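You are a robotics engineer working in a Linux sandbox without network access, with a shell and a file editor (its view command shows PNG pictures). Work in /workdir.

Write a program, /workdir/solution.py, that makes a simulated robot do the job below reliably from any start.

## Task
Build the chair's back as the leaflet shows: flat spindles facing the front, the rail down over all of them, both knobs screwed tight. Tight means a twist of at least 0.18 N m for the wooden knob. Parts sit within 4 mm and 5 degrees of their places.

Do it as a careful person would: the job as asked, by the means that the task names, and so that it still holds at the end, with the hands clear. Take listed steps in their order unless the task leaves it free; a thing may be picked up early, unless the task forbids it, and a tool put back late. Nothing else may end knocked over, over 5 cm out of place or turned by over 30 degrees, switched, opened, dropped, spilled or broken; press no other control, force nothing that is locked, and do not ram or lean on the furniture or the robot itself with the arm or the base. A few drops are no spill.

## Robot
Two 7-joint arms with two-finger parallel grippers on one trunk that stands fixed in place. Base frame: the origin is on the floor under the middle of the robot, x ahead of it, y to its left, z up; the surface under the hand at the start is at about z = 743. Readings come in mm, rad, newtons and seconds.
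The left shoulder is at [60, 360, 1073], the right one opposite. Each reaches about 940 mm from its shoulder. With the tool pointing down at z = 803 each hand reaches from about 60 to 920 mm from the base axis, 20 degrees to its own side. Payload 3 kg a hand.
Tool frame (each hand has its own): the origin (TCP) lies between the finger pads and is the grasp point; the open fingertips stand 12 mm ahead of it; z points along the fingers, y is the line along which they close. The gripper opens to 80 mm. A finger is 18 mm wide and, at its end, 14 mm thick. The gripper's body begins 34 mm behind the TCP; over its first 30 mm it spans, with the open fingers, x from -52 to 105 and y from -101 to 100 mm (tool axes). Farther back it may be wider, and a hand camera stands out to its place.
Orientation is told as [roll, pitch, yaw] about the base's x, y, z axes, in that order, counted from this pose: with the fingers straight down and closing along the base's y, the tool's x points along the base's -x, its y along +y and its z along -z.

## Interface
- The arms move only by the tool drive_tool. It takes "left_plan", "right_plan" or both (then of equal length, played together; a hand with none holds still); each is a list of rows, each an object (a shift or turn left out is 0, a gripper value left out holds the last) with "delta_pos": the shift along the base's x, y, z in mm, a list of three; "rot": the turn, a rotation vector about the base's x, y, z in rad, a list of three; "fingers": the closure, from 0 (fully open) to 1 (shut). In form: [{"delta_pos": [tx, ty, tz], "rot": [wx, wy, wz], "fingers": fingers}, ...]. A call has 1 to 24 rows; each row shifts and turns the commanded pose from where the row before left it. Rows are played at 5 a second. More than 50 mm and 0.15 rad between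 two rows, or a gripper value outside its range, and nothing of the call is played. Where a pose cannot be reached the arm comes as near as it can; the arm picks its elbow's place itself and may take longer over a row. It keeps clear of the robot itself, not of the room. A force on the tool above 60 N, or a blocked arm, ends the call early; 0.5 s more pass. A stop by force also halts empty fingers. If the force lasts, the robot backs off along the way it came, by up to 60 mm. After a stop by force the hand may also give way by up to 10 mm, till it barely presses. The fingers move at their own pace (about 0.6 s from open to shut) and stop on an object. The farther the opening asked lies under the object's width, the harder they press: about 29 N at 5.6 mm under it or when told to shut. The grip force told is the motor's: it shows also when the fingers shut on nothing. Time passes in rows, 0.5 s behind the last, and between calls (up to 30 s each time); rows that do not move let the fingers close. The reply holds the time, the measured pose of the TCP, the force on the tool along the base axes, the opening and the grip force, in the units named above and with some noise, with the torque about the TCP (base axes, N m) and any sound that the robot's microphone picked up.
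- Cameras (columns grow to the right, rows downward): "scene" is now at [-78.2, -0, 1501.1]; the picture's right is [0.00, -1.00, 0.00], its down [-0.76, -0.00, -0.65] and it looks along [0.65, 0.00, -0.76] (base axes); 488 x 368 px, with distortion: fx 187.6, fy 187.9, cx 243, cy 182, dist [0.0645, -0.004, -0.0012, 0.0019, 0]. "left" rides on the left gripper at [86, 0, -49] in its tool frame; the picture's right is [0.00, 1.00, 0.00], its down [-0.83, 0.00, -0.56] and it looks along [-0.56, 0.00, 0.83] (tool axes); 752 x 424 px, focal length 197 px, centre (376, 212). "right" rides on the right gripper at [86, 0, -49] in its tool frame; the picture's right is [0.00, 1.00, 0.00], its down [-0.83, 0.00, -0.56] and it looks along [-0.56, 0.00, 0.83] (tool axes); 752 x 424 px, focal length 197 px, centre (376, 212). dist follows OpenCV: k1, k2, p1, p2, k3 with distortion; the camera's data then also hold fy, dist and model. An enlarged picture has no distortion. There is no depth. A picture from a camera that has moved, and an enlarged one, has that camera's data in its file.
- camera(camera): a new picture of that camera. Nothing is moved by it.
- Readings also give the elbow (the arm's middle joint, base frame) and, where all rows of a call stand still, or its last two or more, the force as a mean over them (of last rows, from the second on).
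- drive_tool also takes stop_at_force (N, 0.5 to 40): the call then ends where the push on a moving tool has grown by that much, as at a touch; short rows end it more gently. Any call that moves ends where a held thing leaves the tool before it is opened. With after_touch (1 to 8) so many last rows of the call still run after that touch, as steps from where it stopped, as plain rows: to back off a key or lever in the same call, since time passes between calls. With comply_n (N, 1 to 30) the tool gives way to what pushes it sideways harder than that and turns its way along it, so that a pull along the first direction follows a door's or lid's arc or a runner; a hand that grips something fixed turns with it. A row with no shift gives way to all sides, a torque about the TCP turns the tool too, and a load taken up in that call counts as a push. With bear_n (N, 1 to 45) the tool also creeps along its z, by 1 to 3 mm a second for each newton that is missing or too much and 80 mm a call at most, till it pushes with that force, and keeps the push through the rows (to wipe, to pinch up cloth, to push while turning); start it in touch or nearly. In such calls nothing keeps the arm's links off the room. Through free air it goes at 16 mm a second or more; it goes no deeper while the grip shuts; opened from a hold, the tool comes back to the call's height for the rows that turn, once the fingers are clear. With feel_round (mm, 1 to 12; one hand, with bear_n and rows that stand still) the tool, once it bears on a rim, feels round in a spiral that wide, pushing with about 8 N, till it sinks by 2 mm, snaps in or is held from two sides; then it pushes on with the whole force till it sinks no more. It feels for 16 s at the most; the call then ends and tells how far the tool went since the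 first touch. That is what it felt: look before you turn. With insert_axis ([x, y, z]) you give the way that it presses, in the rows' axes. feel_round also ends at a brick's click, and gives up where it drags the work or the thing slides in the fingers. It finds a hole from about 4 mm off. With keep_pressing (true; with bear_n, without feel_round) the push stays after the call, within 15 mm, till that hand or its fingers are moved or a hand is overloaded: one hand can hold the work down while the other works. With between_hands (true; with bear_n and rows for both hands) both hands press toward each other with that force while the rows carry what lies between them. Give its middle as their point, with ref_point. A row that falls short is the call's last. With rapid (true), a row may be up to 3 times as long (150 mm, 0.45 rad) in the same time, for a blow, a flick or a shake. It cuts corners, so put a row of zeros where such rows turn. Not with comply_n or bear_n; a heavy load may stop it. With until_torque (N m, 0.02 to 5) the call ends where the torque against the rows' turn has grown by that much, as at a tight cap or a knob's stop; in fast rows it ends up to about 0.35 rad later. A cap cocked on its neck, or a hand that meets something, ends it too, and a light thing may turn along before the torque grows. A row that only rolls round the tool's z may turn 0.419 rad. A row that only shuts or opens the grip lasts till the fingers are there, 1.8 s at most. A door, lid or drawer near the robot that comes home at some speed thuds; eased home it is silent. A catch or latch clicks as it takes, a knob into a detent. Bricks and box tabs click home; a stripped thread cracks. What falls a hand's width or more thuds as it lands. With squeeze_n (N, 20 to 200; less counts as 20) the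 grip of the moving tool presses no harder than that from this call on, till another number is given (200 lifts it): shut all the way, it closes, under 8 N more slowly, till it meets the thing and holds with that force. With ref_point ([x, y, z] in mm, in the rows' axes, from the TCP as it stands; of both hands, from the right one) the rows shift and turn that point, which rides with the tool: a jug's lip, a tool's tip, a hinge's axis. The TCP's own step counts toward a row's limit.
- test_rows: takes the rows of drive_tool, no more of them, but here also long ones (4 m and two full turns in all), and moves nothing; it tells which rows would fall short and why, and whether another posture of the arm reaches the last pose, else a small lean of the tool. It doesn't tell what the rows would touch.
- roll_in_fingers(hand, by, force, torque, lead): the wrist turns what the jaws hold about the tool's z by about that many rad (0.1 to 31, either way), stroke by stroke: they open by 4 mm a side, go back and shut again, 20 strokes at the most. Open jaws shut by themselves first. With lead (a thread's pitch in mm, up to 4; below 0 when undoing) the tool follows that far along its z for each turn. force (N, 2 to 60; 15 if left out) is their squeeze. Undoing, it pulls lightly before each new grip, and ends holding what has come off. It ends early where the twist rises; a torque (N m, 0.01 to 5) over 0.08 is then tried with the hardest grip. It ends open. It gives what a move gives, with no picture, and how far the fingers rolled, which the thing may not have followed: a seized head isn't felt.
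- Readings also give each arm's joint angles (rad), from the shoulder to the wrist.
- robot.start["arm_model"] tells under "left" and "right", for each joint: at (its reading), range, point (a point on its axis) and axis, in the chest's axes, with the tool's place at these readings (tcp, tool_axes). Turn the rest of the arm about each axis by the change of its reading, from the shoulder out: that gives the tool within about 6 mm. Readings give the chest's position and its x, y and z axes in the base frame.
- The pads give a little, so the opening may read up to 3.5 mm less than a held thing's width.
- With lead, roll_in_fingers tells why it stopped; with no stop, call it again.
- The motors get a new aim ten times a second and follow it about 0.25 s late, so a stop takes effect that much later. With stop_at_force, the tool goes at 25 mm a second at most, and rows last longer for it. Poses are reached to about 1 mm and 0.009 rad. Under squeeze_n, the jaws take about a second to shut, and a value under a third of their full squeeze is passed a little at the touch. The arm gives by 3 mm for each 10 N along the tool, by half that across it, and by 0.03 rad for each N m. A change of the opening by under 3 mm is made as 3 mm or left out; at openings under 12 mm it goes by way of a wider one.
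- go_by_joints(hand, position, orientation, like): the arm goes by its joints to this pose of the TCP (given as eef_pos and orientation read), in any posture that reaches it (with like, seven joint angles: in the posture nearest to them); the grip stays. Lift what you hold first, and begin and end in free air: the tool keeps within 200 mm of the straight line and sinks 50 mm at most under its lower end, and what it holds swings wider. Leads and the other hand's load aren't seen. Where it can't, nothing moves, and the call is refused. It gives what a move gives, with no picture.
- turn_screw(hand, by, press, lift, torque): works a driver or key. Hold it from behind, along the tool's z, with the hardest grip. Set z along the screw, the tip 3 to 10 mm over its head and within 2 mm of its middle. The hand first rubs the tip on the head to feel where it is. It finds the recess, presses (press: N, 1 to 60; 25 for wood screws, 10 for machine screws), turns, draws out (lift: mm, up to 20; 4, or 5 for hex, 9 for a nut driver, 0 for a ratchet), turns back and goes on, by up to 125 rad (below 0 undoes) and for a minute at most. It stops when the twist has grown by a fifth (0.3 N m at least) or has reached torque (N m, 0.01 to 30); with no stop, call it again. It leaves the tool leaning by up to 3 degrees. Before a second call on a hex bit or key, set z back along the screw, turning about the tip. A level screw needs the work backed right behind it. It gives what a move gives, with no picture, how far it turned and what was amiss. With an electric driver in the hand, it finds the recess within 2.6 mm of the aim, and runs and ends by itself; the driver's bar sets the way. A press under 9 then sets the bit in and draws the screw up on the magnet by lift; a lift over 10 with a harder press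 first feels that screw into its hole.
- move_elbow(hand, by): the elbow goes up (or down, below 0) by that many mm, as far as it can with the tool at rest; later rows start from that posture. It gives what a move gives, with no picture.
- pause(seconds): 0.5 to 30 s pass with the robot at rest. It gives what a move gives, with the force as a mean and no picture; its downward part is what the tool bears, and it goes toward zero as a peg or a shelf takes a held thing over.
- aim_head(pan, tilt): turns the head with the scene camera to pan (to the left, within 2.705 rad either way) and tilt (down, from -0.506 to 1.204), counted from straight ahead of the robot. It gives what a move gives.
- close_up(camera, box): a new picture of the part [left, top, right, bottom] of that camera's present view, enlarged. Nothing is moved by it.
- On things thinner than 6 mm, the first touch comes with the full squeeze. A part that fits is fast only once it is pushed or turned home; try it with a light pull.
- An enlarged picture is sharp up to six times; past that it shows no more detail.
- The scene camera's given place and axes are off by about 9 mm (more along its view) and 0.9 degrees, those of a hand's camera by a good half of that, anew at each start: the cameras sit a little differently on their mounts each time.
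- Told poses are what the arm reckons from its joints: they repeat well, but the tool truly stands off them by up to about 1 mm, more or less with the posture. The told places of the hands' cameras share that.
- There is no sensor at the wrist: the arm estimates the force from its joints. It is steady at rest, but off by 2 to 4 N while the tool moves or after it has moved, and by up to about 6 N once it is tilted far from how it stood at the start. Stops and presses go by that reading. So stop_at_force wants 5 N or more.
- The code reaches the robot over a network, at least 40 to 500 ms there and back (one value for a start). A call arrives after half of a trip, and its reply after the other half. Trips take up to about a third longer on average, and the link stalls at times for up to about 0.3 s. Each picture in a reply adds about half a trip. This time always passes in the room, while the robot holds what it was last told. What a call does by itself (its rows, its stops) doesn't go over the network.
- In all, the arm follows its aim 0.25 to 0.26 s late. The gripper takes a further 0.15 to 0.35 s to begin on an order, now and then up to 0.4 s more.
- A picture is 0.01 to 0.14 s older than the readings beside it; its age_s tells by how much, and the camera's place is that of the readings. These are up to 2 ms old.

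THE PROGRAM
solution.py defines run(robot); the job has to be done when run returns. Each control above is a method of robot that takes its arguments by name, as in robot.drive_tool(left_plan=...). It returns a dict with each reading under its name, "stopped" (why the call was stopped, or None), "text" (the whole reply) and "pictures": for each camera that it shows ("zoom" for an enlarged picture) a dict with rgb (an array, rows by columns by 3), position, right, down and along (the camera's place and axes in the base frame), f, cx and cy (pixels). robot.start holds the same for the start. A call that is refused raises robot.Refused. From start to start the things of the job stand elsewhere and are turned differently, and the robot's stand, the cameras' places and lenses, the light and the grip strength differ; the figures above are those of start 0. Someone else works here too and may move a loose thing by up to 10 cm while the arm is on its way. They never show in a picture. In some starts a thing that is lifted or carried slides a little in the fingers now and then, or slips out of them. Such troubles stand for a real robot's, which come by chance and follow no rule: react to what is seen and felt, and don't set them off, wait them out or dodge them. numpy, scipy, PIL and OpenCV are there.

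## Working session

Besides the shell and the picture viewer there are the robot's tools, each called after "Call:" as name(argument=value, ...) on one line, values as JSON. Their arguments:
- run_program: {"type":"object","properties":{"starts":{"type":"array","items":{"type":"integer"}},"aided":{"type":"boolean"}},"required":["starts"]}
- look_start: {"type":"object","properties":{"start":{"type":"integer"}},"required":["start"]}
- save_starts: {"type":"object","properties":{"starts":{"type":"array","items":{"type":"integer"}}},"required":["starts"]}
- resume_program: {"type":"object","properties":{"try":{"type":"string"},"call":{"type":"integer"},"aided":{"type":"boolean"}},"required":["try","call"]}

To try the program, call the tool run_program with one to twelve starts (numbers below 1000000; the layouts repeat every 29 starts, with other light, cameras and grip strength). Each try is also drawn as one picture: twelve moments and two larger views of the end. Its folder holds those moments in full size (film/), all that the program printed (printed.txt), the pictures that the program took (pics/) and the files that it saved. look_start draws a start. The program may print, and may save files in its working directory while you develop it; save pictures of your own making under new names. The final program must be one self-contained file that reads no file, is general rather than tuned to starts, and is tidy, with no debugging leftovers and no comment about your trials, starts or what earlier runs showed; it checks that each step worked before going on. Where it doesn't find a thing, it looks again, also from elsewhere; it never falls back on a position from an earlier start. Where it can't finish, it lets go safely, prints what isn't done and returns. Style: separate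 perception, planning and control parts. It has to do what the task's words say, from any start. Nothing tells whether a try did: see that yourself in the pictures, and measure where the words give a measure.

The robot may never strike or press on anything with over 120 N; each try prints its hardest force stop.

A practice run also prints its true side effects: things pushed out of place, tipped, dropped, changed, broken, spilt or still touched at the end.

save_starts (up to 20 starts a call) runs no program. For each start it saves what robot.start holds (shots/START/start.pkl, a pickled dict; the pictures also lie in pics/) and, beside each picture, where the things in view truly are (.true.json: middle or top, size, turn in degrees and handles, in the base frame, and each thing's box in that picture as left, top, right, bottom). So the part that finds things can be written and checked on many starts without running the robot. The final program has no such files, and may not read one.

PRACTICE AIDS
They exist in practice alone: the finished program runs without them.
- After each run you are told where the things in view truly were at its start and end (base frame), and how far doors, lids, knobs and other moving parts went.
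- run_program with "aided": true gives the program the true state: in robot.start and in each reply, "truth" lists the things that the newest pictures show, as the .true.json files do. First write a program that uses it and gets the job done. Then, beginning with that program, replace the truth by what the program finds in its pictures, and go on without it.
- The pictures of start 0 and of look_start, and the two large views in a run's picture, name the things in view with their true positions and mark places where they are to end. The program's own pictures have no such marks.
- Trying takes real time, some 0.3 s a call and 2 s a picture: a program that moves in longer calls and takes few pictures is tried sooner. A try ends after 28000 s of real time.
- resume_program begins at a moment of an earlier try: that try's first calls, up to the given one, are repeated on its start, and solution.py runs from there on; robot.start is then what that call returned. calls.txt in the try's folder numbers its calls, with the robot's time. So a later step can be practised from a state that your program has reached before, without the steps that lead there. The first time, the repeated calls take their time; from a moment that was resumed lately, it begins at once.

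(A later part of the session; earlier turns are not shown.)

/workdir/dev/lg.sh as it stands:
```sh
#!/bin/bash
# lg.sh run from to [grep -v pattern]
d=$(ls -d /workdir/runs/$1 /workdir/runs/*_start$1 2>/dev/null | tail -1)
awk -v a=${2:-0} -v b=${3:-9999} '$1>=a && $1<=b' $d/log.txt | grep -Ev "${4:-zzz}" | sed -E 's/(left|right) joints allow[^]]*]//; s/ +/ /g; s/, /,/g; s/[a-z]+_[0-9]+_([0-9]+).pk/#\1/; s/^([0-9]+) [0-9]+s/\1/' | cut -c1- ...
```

```bash
cd /workdir && wc -l src/* && cat src/f_job.py
```

```text
   112 src/a_geometry.py
   244 src/b_shapes.py
    98 src/c1_view.py
   210 src/c2_fit.py
   321 src/c3_survey.py
   135 src/c4_eyes.py
    89 src/d1_kin.py
   147 src/d2_route.py
   154 src/d3_world.py
   379 src/d4_plan.py
   148 src/e1_rig.py
   261 src/e2_hands.py
   170 src/f_job.py
  2468 total
# ======================================================================================
# The job
# ======================================================================================


class Job:
    """Does the leaflet's steps in their order, one move of one part at a time."""

    LOOKOUTS = [mirrored(440, 320, 1250, 0.0), mirrored(640, 420, 1240, -0.5), mirrored(520, 170, 1240, 0.9)]
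    MOST_STEPS, MOST_TROUBLES = 120, 20

    def __init__(self, robot):
        self.rig, self.world = Rig(robot), World()
        self.arms = self.rig.arms
        self.eyes = Eyes(self.rig, self.world)
        self.hands = Hands(self.rig, self.world, self.eyes)
        self.unsure, self.flats_checked = True, False

    def go_both(self, poses):
        self.hands.go({self.arms[name]: pose for name, pose in poses.items()}, 80)

    def find_bearings(self):
        """Finds the seat, and calibrates the cameras on it from several sides."""
        for lookout in self.LOOKOUTS:
            self.go_both(lookout)
            views = self.eyes.overview(["scene", *HANDS], 1)
            seat = find_seat(views, TABLE_HEIGHT)
            if seat:
                break
        else:
            raise Trouble("the seat does not show")
        for poses in calibration_poses(seat.pose[:3, 3]):
            self.go_both(poses)
            views += [self.rig.photograph(name, carry(seat.pose, HOLES), 30) for name in HANDS]
        self.go_both(Hands.IDLE)
        if not self.eyes.calibrate(seat, views):
            raise Trouble("the views of the seat do not agree")

    def look_around(self):
        """Takes stock of the table, from more places as long as a part is missing.

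        A hand that holds a part stays where it is, low over the table; then only the seat is looked for."""
        empty = [name for name, arm in self.arms.items() if not arm.held]
        for name in empty:
            self.hands.rest(self.arms[name])
        views = self.eyes.overview(["scene", *empty])
        self.unsure = not self.eyes.follow_seat(views)
        for lookout in self.LOOKOUTS * (len(empty) == len(HANDS)):
            self.go_both(lookout)
            views += self.eyes.overview(HANDS)
            self.unsure = not self.eyes.follow_seat(views)
            if not self.unsure:
                self.eyes.take_stock(views)
                if not self.world.missing():
                    break
        if self.unsure:
            raise Trouble("the seat does not show")

    def advance(self, kind):
        """Does the next move toward getting a part of this kind to its place."""
        held = [arm.held for arm in self.arms.values() if arm.held]
        urgent = held or self.world.urgent()
        things = urgent or self.world.every(kind, "loose", "standing")
        if not things:
            raise Trouble(f"a {NAMES[kind]} does not show")
        planner = Planner(self.world, self.arms)
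        transfer = planner.next_transfer(things) or cheapest(map(planner.setting_aside, urgent))
        if held or kind == "knob" or not self.make_room(planner, things, transfer):
            if not transfer:
                raise Trouble(f"there is no way to move the {NAMES[things[0].kind]}")
            self.carry_on(transfer)

    def make_room(self, planner, things, transfer):
        """Has spindles moved aside, or drags the seat, if that helps where a transfer is hard; tells whether it did."""
        for thing in things:
            claims = thing.state == "loose" and cost_of(transfer) > 10 and planner.clearing(thing)
            if claims:
                thing.claims = claims
                return True
        drag = planner.making_room(things, transfer)
        if drag:
            self.unsure = True
            self.hands.drag(drag.arm, drag.pose, drag.offset)
        return bool(drag)

    def carry_on(self, transfer):
        """Does the next half of a transfer: takes its thing, or brings it to its target."""
        arm, grasp, target = transfer.arm, transfer.grasp, transfer.target
        pose = grasp.tool_at(target.pose) if arm.held else grasp.tool_to_take(transfer.thing)
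        try:
            if not arm.held:
                self.hands.take(arm, transfer.thing, grasp)
            elif target.next_hold:
                self.hands.hand_over(arm, target)
            else:
                self.hands.put(arm, target)
                self.unsure = transfer.thing.kind == "rail" and not arm.held
        except Trouble:
            arm.missed.append(pose)
            raise

    def doubt_flats(self):
        """Has the flat spindles looked at once more, since they cannot be turned once the rail is on."""
        for flat in self.world.every("flat", "fitted"):
            flat.state = "standing"
        self.flats_checked = True

    def tighten(self, knob):
        plan = Planner(self.world, self.arms).screwing(knob)
        if not plan:
            raise Trouble("neither hand can turn the knob")
        self.hands.screw(knob, plan)
        self.unsure = True

    def step(self):
        """Does what is next; tells whether anything was left to do."""
        if self.world.seat is None:
            self.find_bearings()
        elif self.unsure:
            self.look_around()
        elif self.world.next_kind() == "rail" and self.world.every("rail") and not self.flats_checked:
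            self.doubt_flats()
        elif self.world.every("knob", "fitted"):
            self.tighten(self.world.every("knob", "fitted")[0])
        elif self.world.next_kind():
            self.advance(self.world.next_kind())
        else:
            return False
        return True

    def build(self):
        troubles = []
        for _ in range(self.MOST_STEPS):
            try:
                if not self.step():
                    return
            except Trouble as trouble:
                print(f"Looking again: {trouble}.")
                self.unsure = True
                self.flats_checked = bool(self.world.every("rail", "held", "standing", "fitted"))
                troubles.append(str(trouble))
                if len(troubles) > self.MOST_TROUBLES or troubles[-5:] == troubles[-1:] * 5:
                    return

    def wind_up(self):
        """Puts down what the hands still hold, takes them clear, and says what is not done."""
        for arm in sorted(self.arms.values(), key=lambda arm: not arm.held):
            with suppress(Trouble):
                if arm.held:
                    self.look_around()
                    aside = Planner(self.world, self.arms).setting_aside(arm.held)
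                    if aside:
                        self.hands.put(arm, aside.target)
            with suppress(Trouble):
                if arm.held:
                    self.hands.set_down(arm)
            with suppress(Trouble):
                self.hands.rest(arm)
        left = {kind: count - len(self.world.every(kind, "tight" if kind == "knob" else "fitted"))
                for kind, count in PARTS.items()}
        undone = [f"{count} x {NAMES[kind]}" for kind, count in left.items() if count > 0]
        print(f"Not done: {', '.join(undone)}." if undone else "The chair's back is built.")


def run(robot):
    job = Job(robot)
    try:
        job.build()
    finally:
        job.wind_up()
```

```bash
cd /workdir && cat runs/030_start314/printed.txt; dev/lg.sh 030_start314 130 365; ls runs/030_start314 | head -50 | tr '\n' ' '
```

```text
Looking again: the top rail has slipped out of the right hand.
Looking again: the top rail has slipped out of the right hand.
A knob is down on the rail and holds a twist of about 0.31 N m.
A knob is down on the rail and holds a twist of about 0.31 N m.
The chair's back is built.
130 inhand flat True 0.79/206 [1.4,-5.7,0.1,-0.8,-0.2,4.5] 2 #19
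132 J r j3 0.5>-0.0 z1192 [0.0,-0.0,-0.3] 
134 inhand flat True 0.86/185 [-0.2,-1.2,0.5,-0.8,0.3,5.1] 2 #20
136 . stop r[481,-48,1154,37,35,-26] z1154.3 o30.4 F[-2,-1,-1] T-0.03 
137 . r[481,-48,1154,38,35,-27] z1154.2 o9.3 F[-1,-1,-1] T0.06 
138 . l[480,47,1066,-90,0,-46] z1066.5 o44.8 F[-1,-2,-1] T0.03 
139 PUT right flat fitted 1 [703,-329,925,27,0,0] 925.4
143 locate seat True 0.86/136 [-0.1,-0.4,-0.0,0.0,0.0,0.0] #21
143 inhand flat True 0.92/115 [-1.4,-0.7,0.2,-0.3,0.5,2.7] 1 #22
145 . stop r[703,-329,924,24,0,-1] z924.4 o9.0 F[-2,1,4] T0.07 
145 lower flat True [-0.7,-0.1,-0.8,-0.1,0.0,0.1]
146 . r[703,-329,924,24,0,-1] z924.4 o30.1 F[-1,1,0] T0.08 
147 resync r [0.1,0.0,2.3,-0.0,-0.1,-0.0]
149 locate flat True 0.90/93 [-0.3,-0.1,0.3,-0.0,0.0,1.0] #23
149 -> fitted [703.1,-328.6,748.6,-2.2,0.0]
149 TAKE right round standing block 2 [381,-419,924,36,0,16] at 177 w 9.1
152 locate block True 0.83/138 [-0.8,0.5,0.1,0.0,0.0,0.0] #24
152 locate round True 0.92/102 [0.2,0.5,0.4,0.2,-0.1,-0.0] #25
154 . stop r[383,-419,924,36,0,16] z923.9 o30.1 F[-1,0,-1] T0.09 
155 . r[383,-419,924,36,0,16] z924.0 o8.3 F[-1,0,-1] T0.1 
156 PUT right round fitted 6 [484,-304,925,27,0,16] 925.3
159 locate seat True 0.80/172 [0.3,-0.4,0.3,0.0,0.0,-0.3] #26
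159 inhand round True 0.93/118 [0.2,0.8,0.6,0.2,-0.2,-0.0] 1 #27
161 . stop r[485,-303,924,26,0,16] z923.8 o9.0 F[-3,-1,8] T0.13 
161 lower round True [-0.2,0.5,-1.2,-0.0,-0.3,-0.2]
162 . r[485,-303,924,26,0,16] z923.8 o29.8 F[-2,-1,-1] T0.15 
162 resync r [-0.6,-0.2,-3.1,-0.4,0.1,0.1]
163 resync r [-0.7,0.1,4.2,-0.0,-0.1,-0.0]
165 locate round True 0.92/107 [0.4,-0.1,-0.0,0.1,0.2,0.0] #28
165 -> fitted [483.9,-302.4,748.6,161.5,0.2]
165 TAKE right round standing block 3 [335,-412,924,-9,0,16] at 177 w 9.1
168 locate block True 0.86/127 [0.6,0.1,0.3,0.0,0.0,0.1] #29
168 locate round True 0.91/103 [0.1,0.4,0.2,-0.0,-0.2,-0.0] #30
170 . stop r[334,-413,925,-8,0,16] z924.9 o29.8 F[0,0,-1] T0.11 
171 . r[334,-413,925,-8,0,16] z925.0 o9.3 F[0,0,-1] T0.11 
172 PUT right round fitted 4 [571,-328,926,27,0,16] 925.6
175 locate seat True 0.83/80 [0.0,-0.4,-0.2,0.0,0.0,-0.2] #31
175 inhand round True 0.93/131 [0.3,-1.3,0.1,-0.3,-0.3,0.0] 1 #32
177 . stop r[569,-328,925,26,-1,16] z925.1 o9.3 F[-2,-1,8] T0.17 
177 lower round True [0.1,0.5,-0.1,0.3,0.3,0.2]
178 . r[570,-327,925,26,0,16] z925.1 o30.1 F[-2,0,-1] T0.11 
179 resync r [-1.1,0.7,3.5,-0.0,-0.1,-0.1]
181 locate round True 0.92/105 [0.8,0.5,0.1,-0.1,-0.2,-0.0] #33
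181 -> fitted [570.4,-328.1,748.5,-153.7,0.2]
181 TAKE right round standing block 4 [287,-405,925,-9,0,32] at 177 w 9.1
184 locate block True 0.87/103 [-0.5,-0.1,0.1,0.0,0.0,0.0] #34
184 locate round True 0.91/84 [0.4,0.1,0.2,-0.1,-0.2,0.0] #35
186 . stop r[287,-405,925,-9,0,32] z924.7 o30.1 F[-1,0,0] T0.12 
187 . r[287,-405,925,-8,0,32] z924.8 o9.3 F[-1,-1,0] T0.1 
188 PUT right round fitted 2 [659,-333,925,-19,0,32] 925.4
191 locate seat True 0.70/19 [0.3,0.1,0.0,0.0,0.0,0.2] #36
191 inhand round True 0.89/103 [-0.4,-1.0,1.0,-0.2,0.2,0.0] 1 #37
193 . stop r[660,-333,925,-19,0,32] z924.7 o9.3 F[-2,-1,-1] T0.07 stopped in row 5 (right hand): the force on the tool changed by as much as was asked; the commanded pose now lies on the row
193 lower round True [-0.4,-0.5,0.3,0.1,-0.5,-0.1]
194 . r[660,-333,925,-19,0,32] z924.6 o30.1 F[-1,-1,-1] T0.07 
197 locate round True 0.91/85 [0.1,0.4,0.2,0.0,-0.2,-0.0] #38
197 -> fitted [658.3,-333.3,748.7,161.5,0.2]
197 TAKE left round standing block 5 [240,-397,925,-144,0,-32] at 177 w 9.1
199 J r j3 -0.6>-0.2 z1230 [-0.1,-0.4,-0.4] 
200 resync l [1.0,-0.9,-2.1,-0.2,-0.2,-0.1]
201 J l j3 0.3>0.1 z976 [-0.1,0.4,0.3] 
203 locate block True 0.57/39 [3.1,-1.9,0.0,0.0,0.0,1.3] #39
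203 locate round True 0.90/153 [-2.7,0.6,0.8,-0.3,0.0,0.0] #40
205 . stop l[239,-399,925,-142,0,-31] z925.0 o29.8 F[-1,0,-1] T0.04 
206 . l[239,-399,925,-142,0,-31] z925.1 o9.0 F[-1,0,0] T0.04 
207 PUT left round standing 2 [380,-416,924,-82,0,-31] 924.2
210 locate block True 0.82/286 [-2.2,2.8,-0.4,0.0,0.0,-1.4] #41
210 inhand round True 0.91/186 [-0.5,-1.0,0.1,-0.6,0.2,0.0] 1 #42
212 . stop l[380,-419,925,-84,0,-32] z925.3 o9.0 F[0,0,8] T0.06 
212 lower round True [0.5,-0.2,1.6,0.3,-0.2,0.2]
213 . l[380,-419,925,-84,0,-32] z925.2 o29.8 F[0,-1,0] T0.07 
214 resync l [3.3,0.0,4.5,-0.1,0.1,0.0]
216 locate block True 0.79/196 [0.3,0.6,-0.6,0.0,0.0,0.1] #43
216 locate round True 0.91/157 [0.7,0.6,0.5,-0.5,0.1,0.0] #44
216 -> standing [381.2,-421.8,746.7,-128.7,0.5]
216 TAKE right round standing block 2 [382,-423,924,111,0,-16] at 177 w 9.1
218 J l j3 -1.0>-0.6 z1230 [0.2,-0.5,-0.5] 
221 locate block True 0.84/183 [0.3,-0.9,-0.5,0.0,0.0,-0.3] #45
221 locate round True 0.93/135 [-0.2,0.5,0.7,0.4,-0.3,-0.0] #46
223 . stop r[382,-422,924,111,0,-15] z924.0 o30.4 F[-2,0,0] T0.09 
224 . r[382,-422,924,111,0,-15] z924.1 o9.3 F[-2,0,0] T0.09 
225 PUT right round fitted 0 [748,-318,925,56,0,-16] 925.4
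228 locate seat True 0.79/179 [-0.6,1.0,0.2,0.0,0.0,0.3] #47
228 inhand round True 0.91/158 [-1.6,0.1,-0.1,0.2,0.4,0.0] 1 #48
230 . stop r[747,-318,924,57,0,-15] z924.2 o9.3 F[-1,-1,3] T0.16 
230 lower round True [-0.4,-0.2,-1.5,0.3,0.3,-0.2]
231 . r[746,-318,922,57,0,-15] z922.1 o30.1 F[-2,-1,0] T0.08 
231 resync r [1.1,0.7,1.9,-0.3,-0.1,0.1]
234 locate round True 0.93/133 [-0.2,-0.4,-0.2,0.1,0.4,-0.0] #49
234 -> fitted [748.1,-318.3,748.4,176.8,0.4]
234 TAKE right flat standing seat 1 [703,-329,926,28,0,0] at 177 w 9.0
237 locate flat True 0.89/90 [-0.4,-0.1,0.1,0.0,-0.1,0.5] #50
237 TAKE right flat standing seat 3 [615,-333,926,28,0,0] at 177 w 9.0
240 locate flat True 0.89/89 [0.1,0.2,0.1,-0.1,0.1,-1.7] #51
240 TAKE right flat standing seat 5 [527,-319,926,27,0,0] at 177 w 9.0
243 locate flat True 0.90/90 [-0.3,0.7,0.1,-0.0,0.0,0.0] #52
243 TAKE right rail loose None None [467,145,761,170,0,0] at 23 w 26.0
245 J r j3 0.4>0.0 z931 [-0.2,-0.4,-0.1] 
247 locate rail True 0.84/221 [1.3,1.1,0.6,0.0,0.0,-0.1] #53
249 . stop r[469,145,763,170,0,0] z762.9 o50.2 F[0,0,-1] T0.08 
250 . r[468,146,763,170,0,0] z763.1 o26.2 F[-2,0,1] T0.16 
251 PUT right rail fitted 0 [615,-334,946,-3,0,0] 945.6
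252 . r[468,146,832,170,0,0] z832.2 o0.0 F[-1,0,-2] T0.06 stopped in row 1 (right hand): the held thing left the tool; the commanded pose is now the measured one
252 go failed right [615,-334,1029,-3,0,0] at [468,146,832,170,0,0] [0.86,0.63,0.04,1.82,-0.03,0.7,-2.05]
252 TROUBLE the top rail has slipped out of the right hand
254 J r j3 -0.7>-0.2 z1230 [0.3,-0.1,0.5] 
264 follow True 0.69/1917 [0.3,1.1,0.5,0.0,0.0,-0.2]
266 J r j3 0.5>0.0 z1250 [0.0,0.1,0.1] 
274 follow True 0.71/3220 [0.1,-0.5,-0.0,0.0,0.0,-0.0]
274 locate knob True 0.83/1074 [0.1,-0.1,0.2,0.0,0.0,0.0] OV
274 locate knob True 0.82/1134 [0.1,0.1,0.1,0.0,0.0,0.0] OV
274 locate block True 0.70/1642 [-1.1,-0.2,0.6,0.0,0.0,0.3] OV
274 stock None missing [] sel knl flf1 knl bll flf5 flf3 rof6 rof4 rof2 rof0 ral #54 14cpu
274 se[614.4,-334.4,773.1,176.6,0.0] kn[638.7,262.3,738.2,0.0,0.0] kn[450.1,261.4,738.2,0.0,0.0] bl[334.7,-412.7,771.2,171.3,0.0] ra[461.8,112.1,738.1,-13.6,0.0]
274 TAKE right flat standing seat 1 [702,-330,926,28,0,0] at 177 w 9.0
278 locate flat True 0.90/90 [0.8,0.8,-0.0,0.0,-0.2,0.1] #55
278 TAKE right flat standing seat 3 [614,-334,926,26,0,0] at 177 w 9.0
281 locate flat True 0.90/90 [0.0,-0.1,0.0,0.0,0.1,0.4] #56
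281 TAKE right flat standing seat 5 [526,-319,926,27,0,0] at 177 w 9.0
284 locate flat True 0.90/90 [0.3,0.7,-0.0,0.1,-0.1,0.3] #57
284 TAKE right rail loose None None [462,112,761,-14,0,0] at 23 w 26.0
286 J r j3 0.3>0.1 z931 [-0.6,0.1,0.2] 
288 locate rail True 0.85/217 [-2.2,1.0,0.7,0.0,0.0,0.2] #58
290 . stop r[460,114,763,-14,0,0] z762.7 o49.9 F[-1,0,-1] T0.17 
291 . r[460,114,763,-14,0,0] z762.7 o26.2 F[-1,0,-1] T0.07 
292 PUT right rail fitted 0 [614,-334,946,177,0,0] 946.1
293 . r[535,-67,931,78,0,0] z931.2 o0.0 F[-2,-1,0] T0.13 heard: thud stopped in row 13 (right hand): the held thing left the tool; the commanded pose is now the measured one
293 go failed right [614,-334,1029,177,0,0] at [535,-67,931,78,0,0] [0.26,0.22,0.29,2.18,-0.09,0.74,-0.76]
293 TROUBLE the top rail has slipped out of the right hand
295 J r j3 -0.5>-0.2 z1230 [0.2,0.0,-0.2] 
305 follow True 0.69/1920 [-0.3,0.7,0.0,0.0,0.0,0.1]
307 J r j3 0.5>0.0 z1250 [0.1,-0.2,-0.3] 
315 follow True 0.70/3224 [0.1,-0.7,-0.1,0.0,0.0,-0.0]
315 locate knob True 0.82/1065 [0.2,-0.1,0.4,0.0,0.0,0.0] OV
315 locate knob True 0.83/1123 [0.0,-0.1,0.4,0.0,0.0,0.0] OV
315 locate block True 0.69/1647 [-0.1,0.1,-0.2,0.0,0.0,0.0] OV
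315 stock None missing [] sel knl flf1 knl bll flf5 flf3 rof6 rof4 rof2 rof0 ral #59 12cpu
315 se[614.6,-334.5,773.0,176.6,0.0] kn[638.9,262.2,738.6,0.0,0.0] kn[450.1,261.3,738.6,0.0,0.0] bl[334.8,-412.8,771.1,171.3,0.0] ra[524.1,-43.1,772.5,66.3,0.0]
315 TAKE right flat standing seat 1 [702,-329,926,28,0,0] at 177 w 9.0
319 locate flat True 0.90/90 [-0.3,-0.2,0.2,-0.1,0.1,-0.1] #60
319 TAKE right flat standing seat 3 [614,-334,926,26,0,0] at 177 w 9.0
322 locate flat True 0.90/90 [0.3,-0.6,0.1,-0.1,0.0,-0.0] #61
322 TAKE right flat standing seat 5 [526,-319,926,27,0,0] at 177 w 9.0
325 locate flat True 0.90/90 [0.2,-0.0,0.1,-0.1,-0.0,-0.1] #62
325 TAKE right rail loose None None [524,-43,795,66,0,17] at 23 w 26.0
328 locate rail True 0.85/319 [-0.3,0.4,0.5,0.0,0.0,0.1] #63
330 . stop r[523,-42,797,66,0,17] z797.4 o50.2 F[-1,0,-1] T0.25 
331 . r[523,-42,797,66,0,17] z797.4 o26.2 F[-1,0,-1] T0.27 
332 PUT right rail fitted 0 [615,-334,946,177,0,17] 946.0
337 inhand rail True 0.77/411 [1.5,0.2,-1.2,-0.3,-0.1,-0.1] 3 #64
339 . stop r[616,-334,947,177,0,18] z947.4 o26.2 F[-3,0,5] T0.24 
339 lower rail True [0.1,-0.7,0.2,-0.3,0.4,0.1]
340 . r[616,-334,947,177,0,18] z947.4 o50.2 F[-1,0,0] T0.14 
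341 resync r [-0.4,0.3,3.7,-0.3,-0.5,-0.2]
343 locate rail True 0.84/131 [-1.9,-1.0,-0.1,0.0,0.0,-0.1] #65
343 -> fitted [616.5,-333.5,923.0,176.5,0.0]
354 follow True 0.66/1907 [0.2,1.1,1.4,0.0,0.0,0.0]
356 J r j3 0.5>0.0 z1250 [0.5,0.2,0.0] 
364 follow True 0.66/3215 [-0.3,-1.2,-0.9,0.0,0.0,-0.0]
364 locate knob True 0.84/1081 [-0.1,-0.0,-0.3,0.0,0.0,0.0] OV
364 locate knob True 0.84/1126 [0.1,0.0,-0.3,0.0,0.0,0.0] OV
364 locate block True 0.70/1645 [0.1,-0.2,0.3,0.0,0.0,0.0] OV
364 stock None missing [] sel knl flf1 knl bll flf5 flf3 rof6 rof4 rof2 rof0 raf0 #66 3cpu
364 se[614.6,-334.4,773.5,176.6,0.0] kn[638.8,262.2,738.3,0.0,0.0] kn[450.2,261.4,738.3,0.0,0.0] bl[334.6,-412.6,771.4,171.3,0.0]
364 TAKE right knob loose None None [450,261,757,90,0,0] at 18 w 30.0
cal_023_1.pk calls.txt film film.png hand_075_8.pk hand_091_13.pk hand_109_16.pk hand_130_19.pk hand_134_20.pk hand_143_22.pk hand_159_27.pk hand_175_32.pk hand_191_37.pk hand_210_42.pk hand_228_48.pk hand_337_64.pk hand_377_69.pk hand_474_76.pk loc_068_5.pk loc_068_6.pk loc_075_7.pk loc_081_9.pk loc_084_10.pk loc_084_11.pk loc_091_12.pk loc_097_14.pk loc_100_15.pk loc_115_17.pk loc_121_18.pk loc_143_21.pk loc_149_23.pk loc_152_24.pk loc_152_25.pk loc_159_26.pk loc_165_28.pk loc_168_29.pk loc_168_30.pk loc_175_31.pk loc_181_33.pk loc_184_34.pk loc_184_35.pk loc_191_36.pk loc_197_38.pk loc_203_39.pk loc_203_40.pk loc_210_41.pk loc_216_43.pk loc_216_44.pk loc_221_45.pk loc_221_46.pk 
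```

```bash
cd /workdir && cat src/c4_eyes.py src/d3_world.py
```

```text
class Eyes:
    """Takes pictures from where the cameras are, and keeps the world true to them."""

    WORK_AREA = corners((260, -640, TABLE_HEIGHT), (980, 700, TABLE_HEIGHT + 150))

    def __init__(self, rig, world):
        self.rig, self.world = rig, world

    def overview(self, cameras, tiles=4):
        """Wide views of the table, in which what the hands hold does not count."""
        views = [self.rig.photograph_box(name, (100, 0), (652, 300), tiles) if name in HANDS
                 else self.rig.photograph(name, self.WORK_AREA, 0, 2) for name in cameras]
        for view, thing in itertools.product(views, self.world.things):
            view.blinds += thing.boxes() * (thing.state == "held")
        return views

    def calibrate(self, seat, views):
        """Finds how the cameras sit on their mounts, and with that the seat; tells whether the views agree.

        A first round rests on each camera's clearest views alone, and brings the others within reach."""
        for slack, most in ((16.0, 3), (5.0, len(views))):
            play = Play(seat.pose, slack * np.array([1, 1, 0.8]), slack * np.array([0.0008, 0.0008, 0.002]))
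            fits = sorted(((view, fit(seat, [view], play)) for view in views), key=lambda pair: -pair[1].match)
            sightings = {camera: [Sighting(view, found) for view, found in fits
                                  if view.camera == camera and found.match > 0.45] for camera in self.rig.mounts}
            if min(len(sightings[name]) for name in HANDS) < 3 or not sightings["scene"]:
                return False
            mounts, error = calibrate(seat, [one for own in sightings.values() for one in own[:most]])
            for view in views:
                view.pose = view.told @ mounts[view.camera]
        if error > 1.3:
            return False
        self.rig.mounts.update(mounts)
        self.world.seat, self.world.seat_home, self.world.things = seat, seat.middle, [seat]
        return True

    def follow_seat(self, views):
        """Finds the seat in some overviews, wherever it has gone; tells whether it shows."""
        seat = self.world.seat
        fits = [refit(seat, views, ())]
        if fits[0].match < 0.7:
            rough = find_seat(views, self.world.table) or seat
            fits.append(refit(replace(rough, pose=raised(rough.pose, seat.pose[2, 3] - rough.pose[2, 3])), views, ()))
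        if best(fits).match > 0.45:
            self.world.move(seat, best(fits).thing.pose)
        return best(fits).match > 0.45

    def take_stock(self, views):
        """Checks the known things against some overviews, and searches these for the missing ones."""
        world = self.world
        for thing in [thing for thing in world.things if thing is not world.seat and thing.state != "held"]:
            if not (self.locate(thing, views) if thing.state == "loose" else self.is_there(thing, views)):
                world.forget(thing)
        if not world.every("block"):
            world.things += surest(find_on_table("block", views, world.table, world.things), 0.55)
        for base in world.every("block") + [world.seat]:
            world.things += find_standing(base, views, world.things)
        for kind in world.missing()[::-1]:
            world.things += surest(find_on_table(kind, views, world.table, world.things), 0.75)
        world.table_top, world.clutter = find_clutter(views, world.table, world.things)
        for kind in world.missing()[::-1]:
            fits = find_on_posts(kind, world.seat, views, world.things)
            fits += find_on_table(kind, views, world.table, world.things)
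            fits += find_stray(kind, views, world.seat, world.things, world.clutter)
            world.things += surest(fits, 0.58)
        for rail in world.every("rail", "loose"):
            rail.pose = facing_right(rail, views, [thing for thing in world.things if thing is not rail])

    def is_there(self, thing, views):
        """Whether a thing shows in its hole or on its post, or is too hidden to tell."""
        found = fit(thing, views, play_of(thing, 1.0), self.world.things, 1)
        return found.match > (0.45 if thing.state == "standing" else 0.3) or found.count < 40

    def locate(self, thing, views):
        """Corrects the pose of a thing that is near where it is thought to be; tells whether it is."""
        found = refit(thing, views, [other for other in self.world.things if other is not thing])
        if found.match > 0.55:
            thing.kind = found.thing.kind
            self.world.move(thing, found.thing.pose)
        return found.match > 0.55

    def look_at(self, arm, thing):
        """Locates a thing, and the block if it stands in that, with the camera of the hand above it."""
        views = [self.rig.photograph(arm.name, thing.points, 15, 2)]
        if thing.base and thing.base.kind == "block":
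            self.locate(thing.base, views)
        return self.locate(thing, views)

    def side_views(self, cameras, points):
        """Views from further off, each shifted so that the seat shows in it where the world has it."""
        seat, views = self.world.seat, []
        for name in cameras:
            view = self.rig.photograph(name, np.vstack([points, carry(seat.pose, POSTS)]), 25)
            play = Play(seat.pose @ shift(100 * EZ), (1.5, 1.5, 1.5), (0.003, 0.003, 0.004))
            found = fit(seat, [view], play, self.world.things, 1)
            if found.match > 0.5:
                view.pose = seat.pose @ inverse(found.thing.pose) @ view.pose
                views.append(view)
        return views

    def locate_stud(self, place, views):
        """Corrects the seat's position by the stud on one of its posts; tells whether that shows."""
        seat = self.world.seat
        stud = Thing("stud", seat.pose @ shift(POSTS[place]))
        found = fit(stud, views, Play(stud.pose, (1.5, 1.5, 0.3), (0, 0, 0)))
        if found.match > 0.45:
            self.world.move(seat, found.thing.pose @ shift(-POSTS[place]))
        return found.match > 0.45

    def locate_in_hand(self, arm, views):
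        """Corrects how a hand holds its thing; tells whether the thing shows."""
        thing, fits = arm.held, []
        for slack in (2.0, 7.0, 16.0):
            fits.append(fit(thing, views, play_in_hand(thing, arm.pose, slack), self.world.things))
            if best(fits).match > 0.75:
                break
        if best(fits).match > 0.5:
            arm.hold(thing, replace(arm.grasp, grip=inverse(arm.pose) @ best(fits).thing.pose))
        return best(fits).match > 0.5

    def line_up(self, arm, target, from_the_sides):
        """Locates a held thing and the place that it hovers over; tells whether both show."""
        thing = arm.held
        points = np.vstack([thing.points, carry(target.pose, thing.shape.points) - 10 * EZ])
        views = [self.rig.photograph(arm.name, points, 20, 2)]
        if target.state == "loose":
            return self.locate_in_hand(arm, views)
        if thing.kind == "knob":
            return self.locate_stud(target.place, views) and self.locate_in_hand(arm, views)
        if thing.kind == "rail":
            sides = self.side_views((OTHER[arm.name], "scene"), points)
            return bool(sides) and self.locate_in_hand(arm, views + sides)
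        if not self.locate(target.base, views):
            return False
        return self.locate_in_hand(arm, views + self.side_views([OTHER[arm.name]] * from_the_sides, points))
@dataclass
class Target:
    """Where to bring a thing, in the frame of its base. `depth` is how far it sinks into or over the base;
    `next_hold` is the grasp with which the other hand takes it over there."""
    base: Thing
    local: np.ndarray
    state: str
    place: int = None
    depth: float = 0.0
    cost: float = 0.0
    next_hold: object = None

    @property
    def pose(self):
        return self.base.pose @ self.local

    @property
    def hover(self):
        return self.depth + max(17.0, 0.7 * self.depth)

    def lookout(self, kind, grasp):
        """The pose from which the hand's camera sees both its load and the place; a knob would hide its stud."""
        return raised(grasp.tool_at(self.pose), self.hover) @ shift(-20 * EZ * (kind == "knob"))


class World:
    """What is known of the things on the table, and the places that are open to them."""

    SPINS = np.arange(24) * np.pi / 12
    SEAT_LEEWAY = 44.0

    def __init__(self):
        self.seat, self.seat_home = None, None
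        self.things = []
        self.table_top = np.zeros((0, 3))
        self.clutter = [box((150, -900, 0), (1300, 900, TABLE_HEIGHT + 250))]

    @property
    def table(self):
        return self.seat.pose[2, 3] - SEAT_THICKNESS if self.seat else TABLE_HEIGHT

    def every(self, kind, *states):
        return [thing for thing in self.things if thing.kind == kind and (not states or thing.state in states)]

    def next_kind(self):
        """The kind of part whose turn it is; None once all are in place."""
        return next((kind for kind, count in PARTS.items() if len(self.every(kind, "fitted", "tight")) < count), None)

    def missing(self):
        return [kind for kind, count in PARTS.items() for _ in range(count - len(self.every(kind)))]

    def claimed(self):
        return [hole for thing in self.things for hole in thing.claims]

    def urgent(self):
        """The spindles that stand in the way to a fallen part or, once they are gone, that part."""
        in_the_way = [thing for thing in self.things if thing.hole in self.claimed()]
        return in_the_way or [thing for thing in self.things if thing.claims]

    def move(self, thing, pose):
        """Gives a thing a new pose; what it bears goes along."""
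        motion = pose @ inverse(thing.pose)
        for other in self.things:
            if other is thing or other.base is thing:
                other.pose = motion @ other.pose

    def after_dragging(self, place, offset):
        """The world as it would be with the seat dragged by one post, and swung by the friction under it.

        None if the seat would touch something, near the table's edge or end too far from where it stood at first."""
        world = deepcopy(self)
        seat, post = world.seat, carry(self.seat.pose, POSTS[place])
        lever = (post - seat.middle) * (1, 1, 0)
        yaw = np.cross(lever, offset)[2] / (lever @ lever + 150 ** 2)
        for thing in world.things:
            if thing.base is None and thing.points[:, 2].min() > post[2] - 5:
                thing.base = seat
        world.move(seat, upright(post + offset, yaw) @ shift(-post) @ seat.pose)
        slab, top = (cv2.convexHull(points[:, :2].astype(np.float32)) for points in (seat.pieces()[0], self.table_top))
        loose = [thing for thing in world.things if seat not in (thing, thing.base) and thing.middle[2] < post[2]]
        for part in self.clutter + [part for thing in loose for part in thing.boxes()]:
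            if cv2.intersectConvexConvex(slab, cv2.convexHull(box_corners(*part)[:, :2].astype(np.float32)))[0] > 0:
                return None
        borne = cv2.intersectConvexConvex(slab, top)[0] > 0.9 * cv2.contourArea(slab)
        return world if borne and np.linalg.norm(seat.middle - self.seat_home) < self.SEAT_LEEWAY else None

    def forget(self, thing):
        self.things = [other for other in self.things if thing not in (other, other.base)]

    def boxes(self, without=()):
        things = [thing for thing in self.things if thing not in without]
        return self.clutter + [part for thing in things for part in thing.boxes()]

    def is_vacant(self, base, place, thing):
        if thing.kind in SPINDLES:
            return (base.kind, place) not in self.claimed() + [one.hole for one in self.things if one is not thing]
        return not any(other is not thing and other.place == place for other in self.every(thing.kind))

    def sits_right(self, thing):
        """Whether a part is well within 4 mm and 5 degrees of a place in the chair that is meant for it.

        What is down on the posts cannot be off to a side; if it seems so, the seat has shifted."""
        if thing.base is not self.seat or thing.state == "loose" or thing.hole in self.claimed():
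            return False
        if thing.kind in SPINDLES and HOLE_KINDS[thing.place] != thing.kind:
            return False
        offset = inverse(self.seat.pose @ shift(PLACES[thing.kind][thing.place])) @ thing.pose
        if thing.state == "tight":
            offset = raised(offset, THREAD_LENGTH)
        points = {"rail": POSTS, "knob": [0 * EZ]}.get(thing.kind, [0 * EZ, 188 * EZ])
        leeway = 3.5 if thing.kind in SPINDLES else (16.0, 16.0, 3.5)
        askew = thing.kind == "flat" and abs(wrap(bearing(offset[:3, 0]), np.pi)) > np.radians(2.3)
        return np.linalg.norm((carry(offset, points) - points) / leeway, axis=1).max() < 1 and not askew

    def places_for(self, thing):
        """The places in the chair that a part could go to now."""
        if thing.kind != self.next_kind():
            return []
        targets = []
        for place, origin in enumerate(PLACES[thing.kind]):
            meant = thing.kind not in SPINDLES or HOLE_KINDS[place] == thing.kind
            if meant and self.is_vacant(self.seat, place, thing):
                depth = SPINDLE_DEPTH if thing.kind in SPINDLES else STUD_HEIGHT - origin[2]
                way = np.linalg.norm(carry(self.seat.pose, origin) - thing.pose[:3, 3])
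                targets += [Target(self.seat, upright(origin, spin), "fitted", place, depth, way / 1000)
                            for spin in {"flat": (0, np.pi), "rail": (0,)}.get(thing.kind, self.SPINS)]
        return targets

    def stands_for(self, thing):
        """The holes in which a spindle could stand for a while: the block's and, once it is its turn, the seat's."""
        bases = self.every("block") + [self.seat] * (thing.kind == self.next_kind())
        return [Target(base, upright(foot, spin), "standing", place, -foot[2], 2.5 + (base is not self.seat))
                for base in bases for place, foot in enumerate(SOCKETS[base.kind])
                if thing.kind in SPINDLES and self.is_vacant(base, place, thing) for spin in self.SPINS[::2]]

    def perches(self):
        """Spots on top of the rail, where a hand has room to lean as far as it takes to stand a fallen knob up."""
        return [Target(self.seat, upright(back_curve(x) + KNOB_SEAT * EZ, spin), "loose", depth=15.0)
                for x in (0, -70, 70) for spin in self.SPINS]

    def rests_for(self, thing):
        """Spots on the seat's top where a part could lie for a while."""
        around = Obstacles(self.boxes([thing]), self.table)
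        ways = [WAYS_UP[thing.kind][0]] + [thing.pose[2, :3]] * bool(abs(thing.pose[2, 2]) < 0.35)
        targets = []
        for up, x, y, spin in itertools.product(ways, (0, -110, 110), (-170, -260), self.SPINS[::2]):
            target = Target(self.seat, resting(thing.kind, up, (x, y, 0), spin), "loose", depth=15.0, cost=2.5)
            inner = (carry(target.local, thing.shape.balls[:, :3]) + (x, y, 0)) / 2
            borne = np.all(np.abs(inner[:, :2] - SEAT_MIDDLE[:2]) < (190, 160))
            if borne and around.clearance(moved_balls(raised(target.pose, 25), thing.shape.balls)) > 18:
                targets.append(target)
        return targets
```

```bash
cd /workdir && cat src/e2_hands.py
```

```text
class Hands:
    """The skills of the two hands: going, taking, handing over, putting and screwing."""

    IDLE = mirrored(420, 600, 1230, -1.1, 0.4)
    FREE_TWIST, FIRM_TWIST = 0.07, 1.7 * TIGHT_TWIST  # what a loose knob reads at most, and a surely tight one at least

    def __init__(self, rig, world, eyes):
        self.rig, self.world, self.eyes = rig, world, eyes

    def other(self, arm):
        return self.rig.arms[OTHER[arm.name]]

    def pilot(self, arm):
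        return Planner(self.world, self.rig.arms).pilot(arm)

    def play(self, paths, openings=None, **options):
        """Drives the arms and makes sure that they still hold what they held; gives why it stopped, or None."""
        stopped = self.rig.drive(paths, openings, **options)
        for arm in self.rig.arms.values():
            if arm.held and arm.opening < 3:
                lost, arm.held = arm.held, None
                self.world.forget(lost)
                raise Trouble(f"the {NAMES[lost.kind]} has slipped out of the {arm.name} hand")
        return stopped

    def slide(self, arm, goal, **options):
        return self.play({arm: path_through(arm.aim, [], goal)}, **options)

    def set_fingers(self, arm, opening):
        self.play({arm: [arm.aim]}, {arm: opening})

    def ease_in(self, arm, goal):
        """Goes the last stretch to a pose, ready to stop at a touch; tells whether it got there.

        The force is only an estimate, so a first light stop is not believed."""
        if self.slide(arm, goal, stop_at_force=10) and gap_between(arm.pose, goal)[0] > 3:
            self.slide(arm, goal, stop_at_force=16)
        return gap_between(arm.pose, goal)[0] < 4

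    def right_elbow(self, arm):
        """Undoes the drift of an elbow to the side, for which the hand rises if it lacks room."""
        pose = arm.aim
        plan = arm.elbow_lean > 0.3 and self.pilot(arm).righting(pose, arm.joints)
        if plan and np.abs(plan[1] - arm.joints).max() > 0.25:
            if not is_near(plan[0], pose, 1, 0.01) and self.slide(arm, plan[0]):
                raise Trouble("a move was stopped")
            self.rig.take_posture(arm, plan[1])
            if not is_near(arm.aim, pose, 1, 0.01):
                self.slide(arm, pose)

    def go(self, goals, opening=0):
        """Takes one arm, or both at once, to goals on paths that touch nothing."""
        planner = Planner(self.world, self.rig.arms)
        paths = {arm: planner.route(arm, goal, opening, len(goals) == 1) for arm, goal in goals.items()}
        if not all(paths.values()):
            for arm in goals:
                self.right_elbow(arm)
            raise Trouble("there is no free path")
        stopped = self.play(paths, {arm: opening for arm in goals if opening and not arm.held})
        blocked = [arm for arm in goals if arm.force[2] > 12 and not is_near(arm.pose, goals[arm], 3, 0.03)]
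        for arm in blocked:
            self.slide(arm, raised(arm.pose, 50))
        if stopped or blocked:
            raise Trouble("a move was stopped")
        for arm, goal in goals.items():
            self.right_elbow(arm)
            if not is_near(arm.pose, goal, 4, 0.03) and is_near(arm.pose, goal, 20, 0.15):
                self.slide(arm, goal)
            if not is_near(arm.pose, goal, 6, 0.05):
                raise Trouble("a move fell short")

    def rest(self, arm):
        """Takes an empty hand out of the way, to where its camera looks at the chair from the side."""
        if not is_near(arm.aim, self.IDLE[arm.name], 10, 0.1):
            self.go({arm: self.IDLE[arm.name]}, 80)

    def close_on(self, arm, thing, grasp, back):
        """Goes in to a grasp from the offset `back`, shuts the fingers, and checks that the thing is between them."""
        goal = grasp.tool_to_take(thing)
        start, near = shift(back) @ goal, shift(32 * unit(back)) @ goal
        approach = path_through(arm.aim, [], start) + path_through(start, [], near)
        if self.pilot(arm).posture_after(approach + path_through(near, [], goal), arm.joints) is None:
            raise Trouble(f"the {arm.name} arm has no room to take the {NAMES[thing.kind]}")
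        if not self.play({arm: approach}) and self.ease_in(arm, goal):
            self.set_fingers(arm, 0)
            if max(4, grasp.width - 6) < arm.opening < grasp.width + 4:
                arm.hold(thing, grasp)
                return
            self.set_fingers(arm, grasp.opening)
        self.slide(arm, start)
        raise Trouble(f"the {arm.name} hand has missed the {NAMES[thing.kind]}")

    def take(self, arm, thing, grasp):
        """Picks a thing up, unless a close look shows it in its place, or so far off that it needs a new plan."""
        self.rest(self.other(arm))
        expected = replace(thing)
        self.go({arm: raised(grasp.tool_to_take(thing), rise_over(thing))}, grasp.opening)
        if not self.eyes.look_at(arm, thing):
            raise Trouble(f"the {NAMES[thing.kind]} is not where it was")
        if self.world.sits_right(thing):
            thing.state = "fitted"
        elif thing.kind == expected.kind and is_near(thing.pose, expected.pose, 8, 0.25):
            self.close_on(arm, thing, grasp, rise_over(thing) * EZ)
            self.slide(arm, self.pilot(arm).lifted_clear(arm.aim, 65 if thing.kind == "rail" else 45))

    def hand_over(self, giver, target):
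        """Passes a spindle or the rail to the other hand, which takes it by its top."""
        taker, thing, hold = self.other(giver), giver.held, target.next_hold
        self.rest(taker)
        self.go({giver: giver.grasp.tool_at(target.pose)})
        self.eyes.locate_in_hand(giver, [self.rig.photograph(name, thing.points, 30) for name in HANDS])
        self.go({taker: hold.tool_at(thing.pose @ shift(55 * EZ))}, hold.opening)
        if not self.eyes.locate_in_hand(giver, [self.rig.photograph(name, thing.points, 20) for name in HANDS]):
            raise Trouble(f"the {NAMES[thing.kind]} does not show in the hand")
        self.close_on(taker, thing, hold, 55 * thing.pose[:3, 2])
        giver.held = None
        self.set_fingers(giver, giver.grasp.width + 33)
        self.slide(giver, giver.aim @ shift(-60 * EZ))

    def lower(self, arm, target):
        """Lowers a held thing from where it hovers until it bears; tells whether it has found its way down."""
        thing, goal = arm.held, arm.grasp.tool_at(target.pose)
        enough = goal[2, 3] + {"rail": 5.0, "knob": 3.5}.get(thing.kind, 14.0)
        self.slide(arm, raised(goal, target.depth + 7))
        goal = shift((target.pose - thing.pose)[:3, 3] * (1, 1, 0)) @ goal
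        descent = path_through(arm.aim, [goal[:3, 3] + (target.depth + 4) * EZ], raised(goal, -4))
        if self.play({arm: descent}, stop_at_force=12) and arm.position[2] > enough:
            self.slide(arm, descent[-1], stop_at_force=12)
        if arm.position[2] > enough and thing.kind not in SPINDLES and target.state != "loose":
            self.play({arm: [arm.aim] * 3}, bear_n=8, feel_round=3, insert_axis=[0.0, 0.0, -1.0])
        return arm.position[2] < enough

    def put(self, arm, target):
        """Brings a held thing to its target, lets go of it there, and looks whether it stays.

        If it has slid far in the fingers, it is kept for a new plan."""
        thing, planned = arm.held, arm.grasp.tool_at(target.pose)
        self.rest(self.other(arm))
        for attempt in range(4):
            hover = target.lookout(thing.kind, arm.grasp)
            self.go({arm: hover})
            if not self.eyes.line_up(arm, target, attempt > 0):
                raise Trouble(f"the {NAMES[thing.kind]} or its place does not show")
            if not is_near(arm.grasp.tool_at(target.pose), planned, 12, 0.12):
                return
            if is_near(target.lookout(thing.kind, arm.grasp), hover, 5, 0.06):
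                if self.lower(arm, target):
                    break
                self.slide(arm, raised(arm.aim, hover[2, 3] - arm.aim[2, 3]), stop_at_force=30)
        else:
            raise Trouble(f"the {NAMES[thing.kind]} does not go down")
        arm.held = None
        thing.pose, thing.state, thing.base, thing.place = target.pose, target.state, target.base, target.place
        self.set_fingers(arm, arm.grasp.opening)
        self.slide(arm, raised(arm.aim, rise_over(thing)))
        if not self.eyes.look_at(arm, thing):
            raise Trouble(f"the {NAMES[thing.kind]} has not stayed where it was put")
        if thing.state == "fitted" and not self.world.sits_right(thing):
            thing.state = "standing"

    def drag(self, arm, pose, offset):
        """Takes the seat by the tenon of a post and slides it over the table."""
        seat = self.world.seat
        local = inverse(seat.pose) @ pose
        self.rest(self.other(arm))
        self.go({arm: raised(pose, 50)}, 40)
        if not self.eyes.look_at(arm, seat):
            raise Trouble("the seat is not where it was")
        pose = seat.pose @ local
        self.slide(arm, raised(pose, 45))
        if self.ease_in(arm, pose):
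            self.set_fingers(arm, 0)
            if self.slide(arm, shift(offset) @ pose, stop_at_force=25) and np.linalg.norm(arm.force[:2]) < 15:
                self.slide(arm, shift(offset) @ pose, stop_at_force=25)
            self.set_fingers(arm, 40)
        self.slide(arm, raised(arm.aim, 70))

    def set_down(self, arm):
        """Lowers a held thing straight down until it bears, and lets go of it."""
        start = arm.aim
        self.slide(arm, raised(start, self.world.table - arm.held.points[:, 2].min()), stop_at_force=8)
        self.world.forget(arm.held)
        arm.held = None
        self.set_fingers(arm, arm.grasp.opening)
        self.slide(arm, start)

    def stroke(self, arm, middle, sweep, pace, **options):
        """Grips a knob and turns it clockwise by `pace` a row; gives how far it went and the twist held at the end."""
        def angle():
            return bearing((arm.aim @ inverse(middle))[:3, 0])

        fastest = 0.38 if tilt_of(middle @ FINGERS_DOWN) < 0.1 else 0.14
        self.play({arm: sweeping(middle, angle(), sweep, fastest)}, rapid=True)
        self.set_fingers(arm, 0)
        gripped = arm.opening > 24
        turning = sweeping(raised(middle, -THREAD_PITCH), sweep, -sweep, min(pace, fastest))
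        self.play({arm: turning}, rapid=True, **options)
        loaded = arm.torque[2]
        self.set_fingers(arm, 42)
        if not gripped:
            raise Trouble("the knob is not between the fingers")
        return sweep - angle(), loaded - arm.torque[2]

    def nip(self, arm, middle, sweeps):
        """Turns a knob on in a few short strokes, unless it is firm sooner; gives the twist that it holds."""
        twists = [0.0]
        for sweep in sweeps:
            twists.append(self.stroke(arm, middle, sweep, sweep / 2)[1])
            surest = max(np.mean(twists[-2:]), twists[-1] - 2 * self.FREE_TWIST)
            if surest > self.FIRM_TWIST:
                return surest
        return np.mean(twists[2:])

    def nip_up(self, plan, middle):
        """Tightens a knob that seems to have come down on the rail; gives the twist that it holds.

        Slick pads creep on a knob before it feels firm. They drive it harder in longer, brisker strokes,
        and harder still with the knob deep between the fingers."""
        arm = plan.arm
        twist = self.nip(arm, middle, (0.08, 0.08, 0.15, 0.27, 0.27, 0.27))
        if self.FREE_TWIST / 2 < twist < self.FIRM_TWIST and plan.astride is not None:
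            way = sweeping(middle, 0.0, plan.astride, 0.14)
            self.play({arm: way}, rapid=True)
            if self.ease_in(arm, raised(way[-1], -8.5)):
                twist = max(twist, self.nip(arm, raised(way[-1], -8.5), [0.1] * 5))
            self.slide(arm, way[-1])
        return twist

    def run_down(self, plan, middle, travel):
        """Turns a knob down its thread; gives the twist that it holds, or 0 if it has not come to a stop.

        The last turn is slow, since a stop from speed jolts the chair and with it the spindles."""
        sweep, advance, lead = plan.sweep, 0.0, THREAD_PITCH / (2 * np.pi)
        while advance < travel + 3 * THREAD_PITCH:
            pose = raised(middle, -min(advance, travel))
            pace = 0.38 if advance + 2 * sweep * lead < travel - THREAD_PITCH else 0.055
            angle, twist = self.stroke(plan.arm, pose, sweep, pace, until_torque=0.3 + 0.25 * pace)
            advance += lead * (angle if angle > sweep else 2.0)
            if angle < 2 * sweep - 0.05 or twist > self.FIRM_TWIST or advance > travel + THREAD_PITCH / 2:
                twist = self.nip_up(plan, pose)
                if twist > (self.FREE_TWIST if advance > travel + THREAD_PITCH else self.FIRM_TWIST):
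                    return twist
        return 0.0

    def screw(self, knob, plan):
        """Screws a knob tight, and looks whether it is down on the rail."""
        arm = plan.arm
        self.rest(self.other(arm))
        self.go({arm: raised(plan.middle, 45)}, 42)
        if not self.eyes.look_at(arm, knob):
            raise Trouble("the knob is not on its stud")
        middle = shift(carry(knob.pose, KNOB_GRIP * EZ) - plan.middle[:3, 3]) @ plan.middle
        height = knob.pose[2, 3] - self.world.seat.pose[2, 3] - KNOB_SEAT
        travel = THREAD_LENGTH if height > THREAD_LENGTH - 2 else max(0.0, height - 1)
        twist = self.run_down(plan, middle, travel) if self.ease_in(arm, middle) else 0.0
        self.slide(arm, raised(arm.aim, 50))
        knob.pose, knob.state = raised(knob.pose, -travel), "tight"
        if not (self.eyes.look_at(arm, knob) and self.world.sits_right(knob) and twist):
            knob.state = "fitted"
            raise Trouble("the knob has not come tight")
        print(f"A knob is down on the rail and holds a twist of about {twist:.2f} N m.")
```

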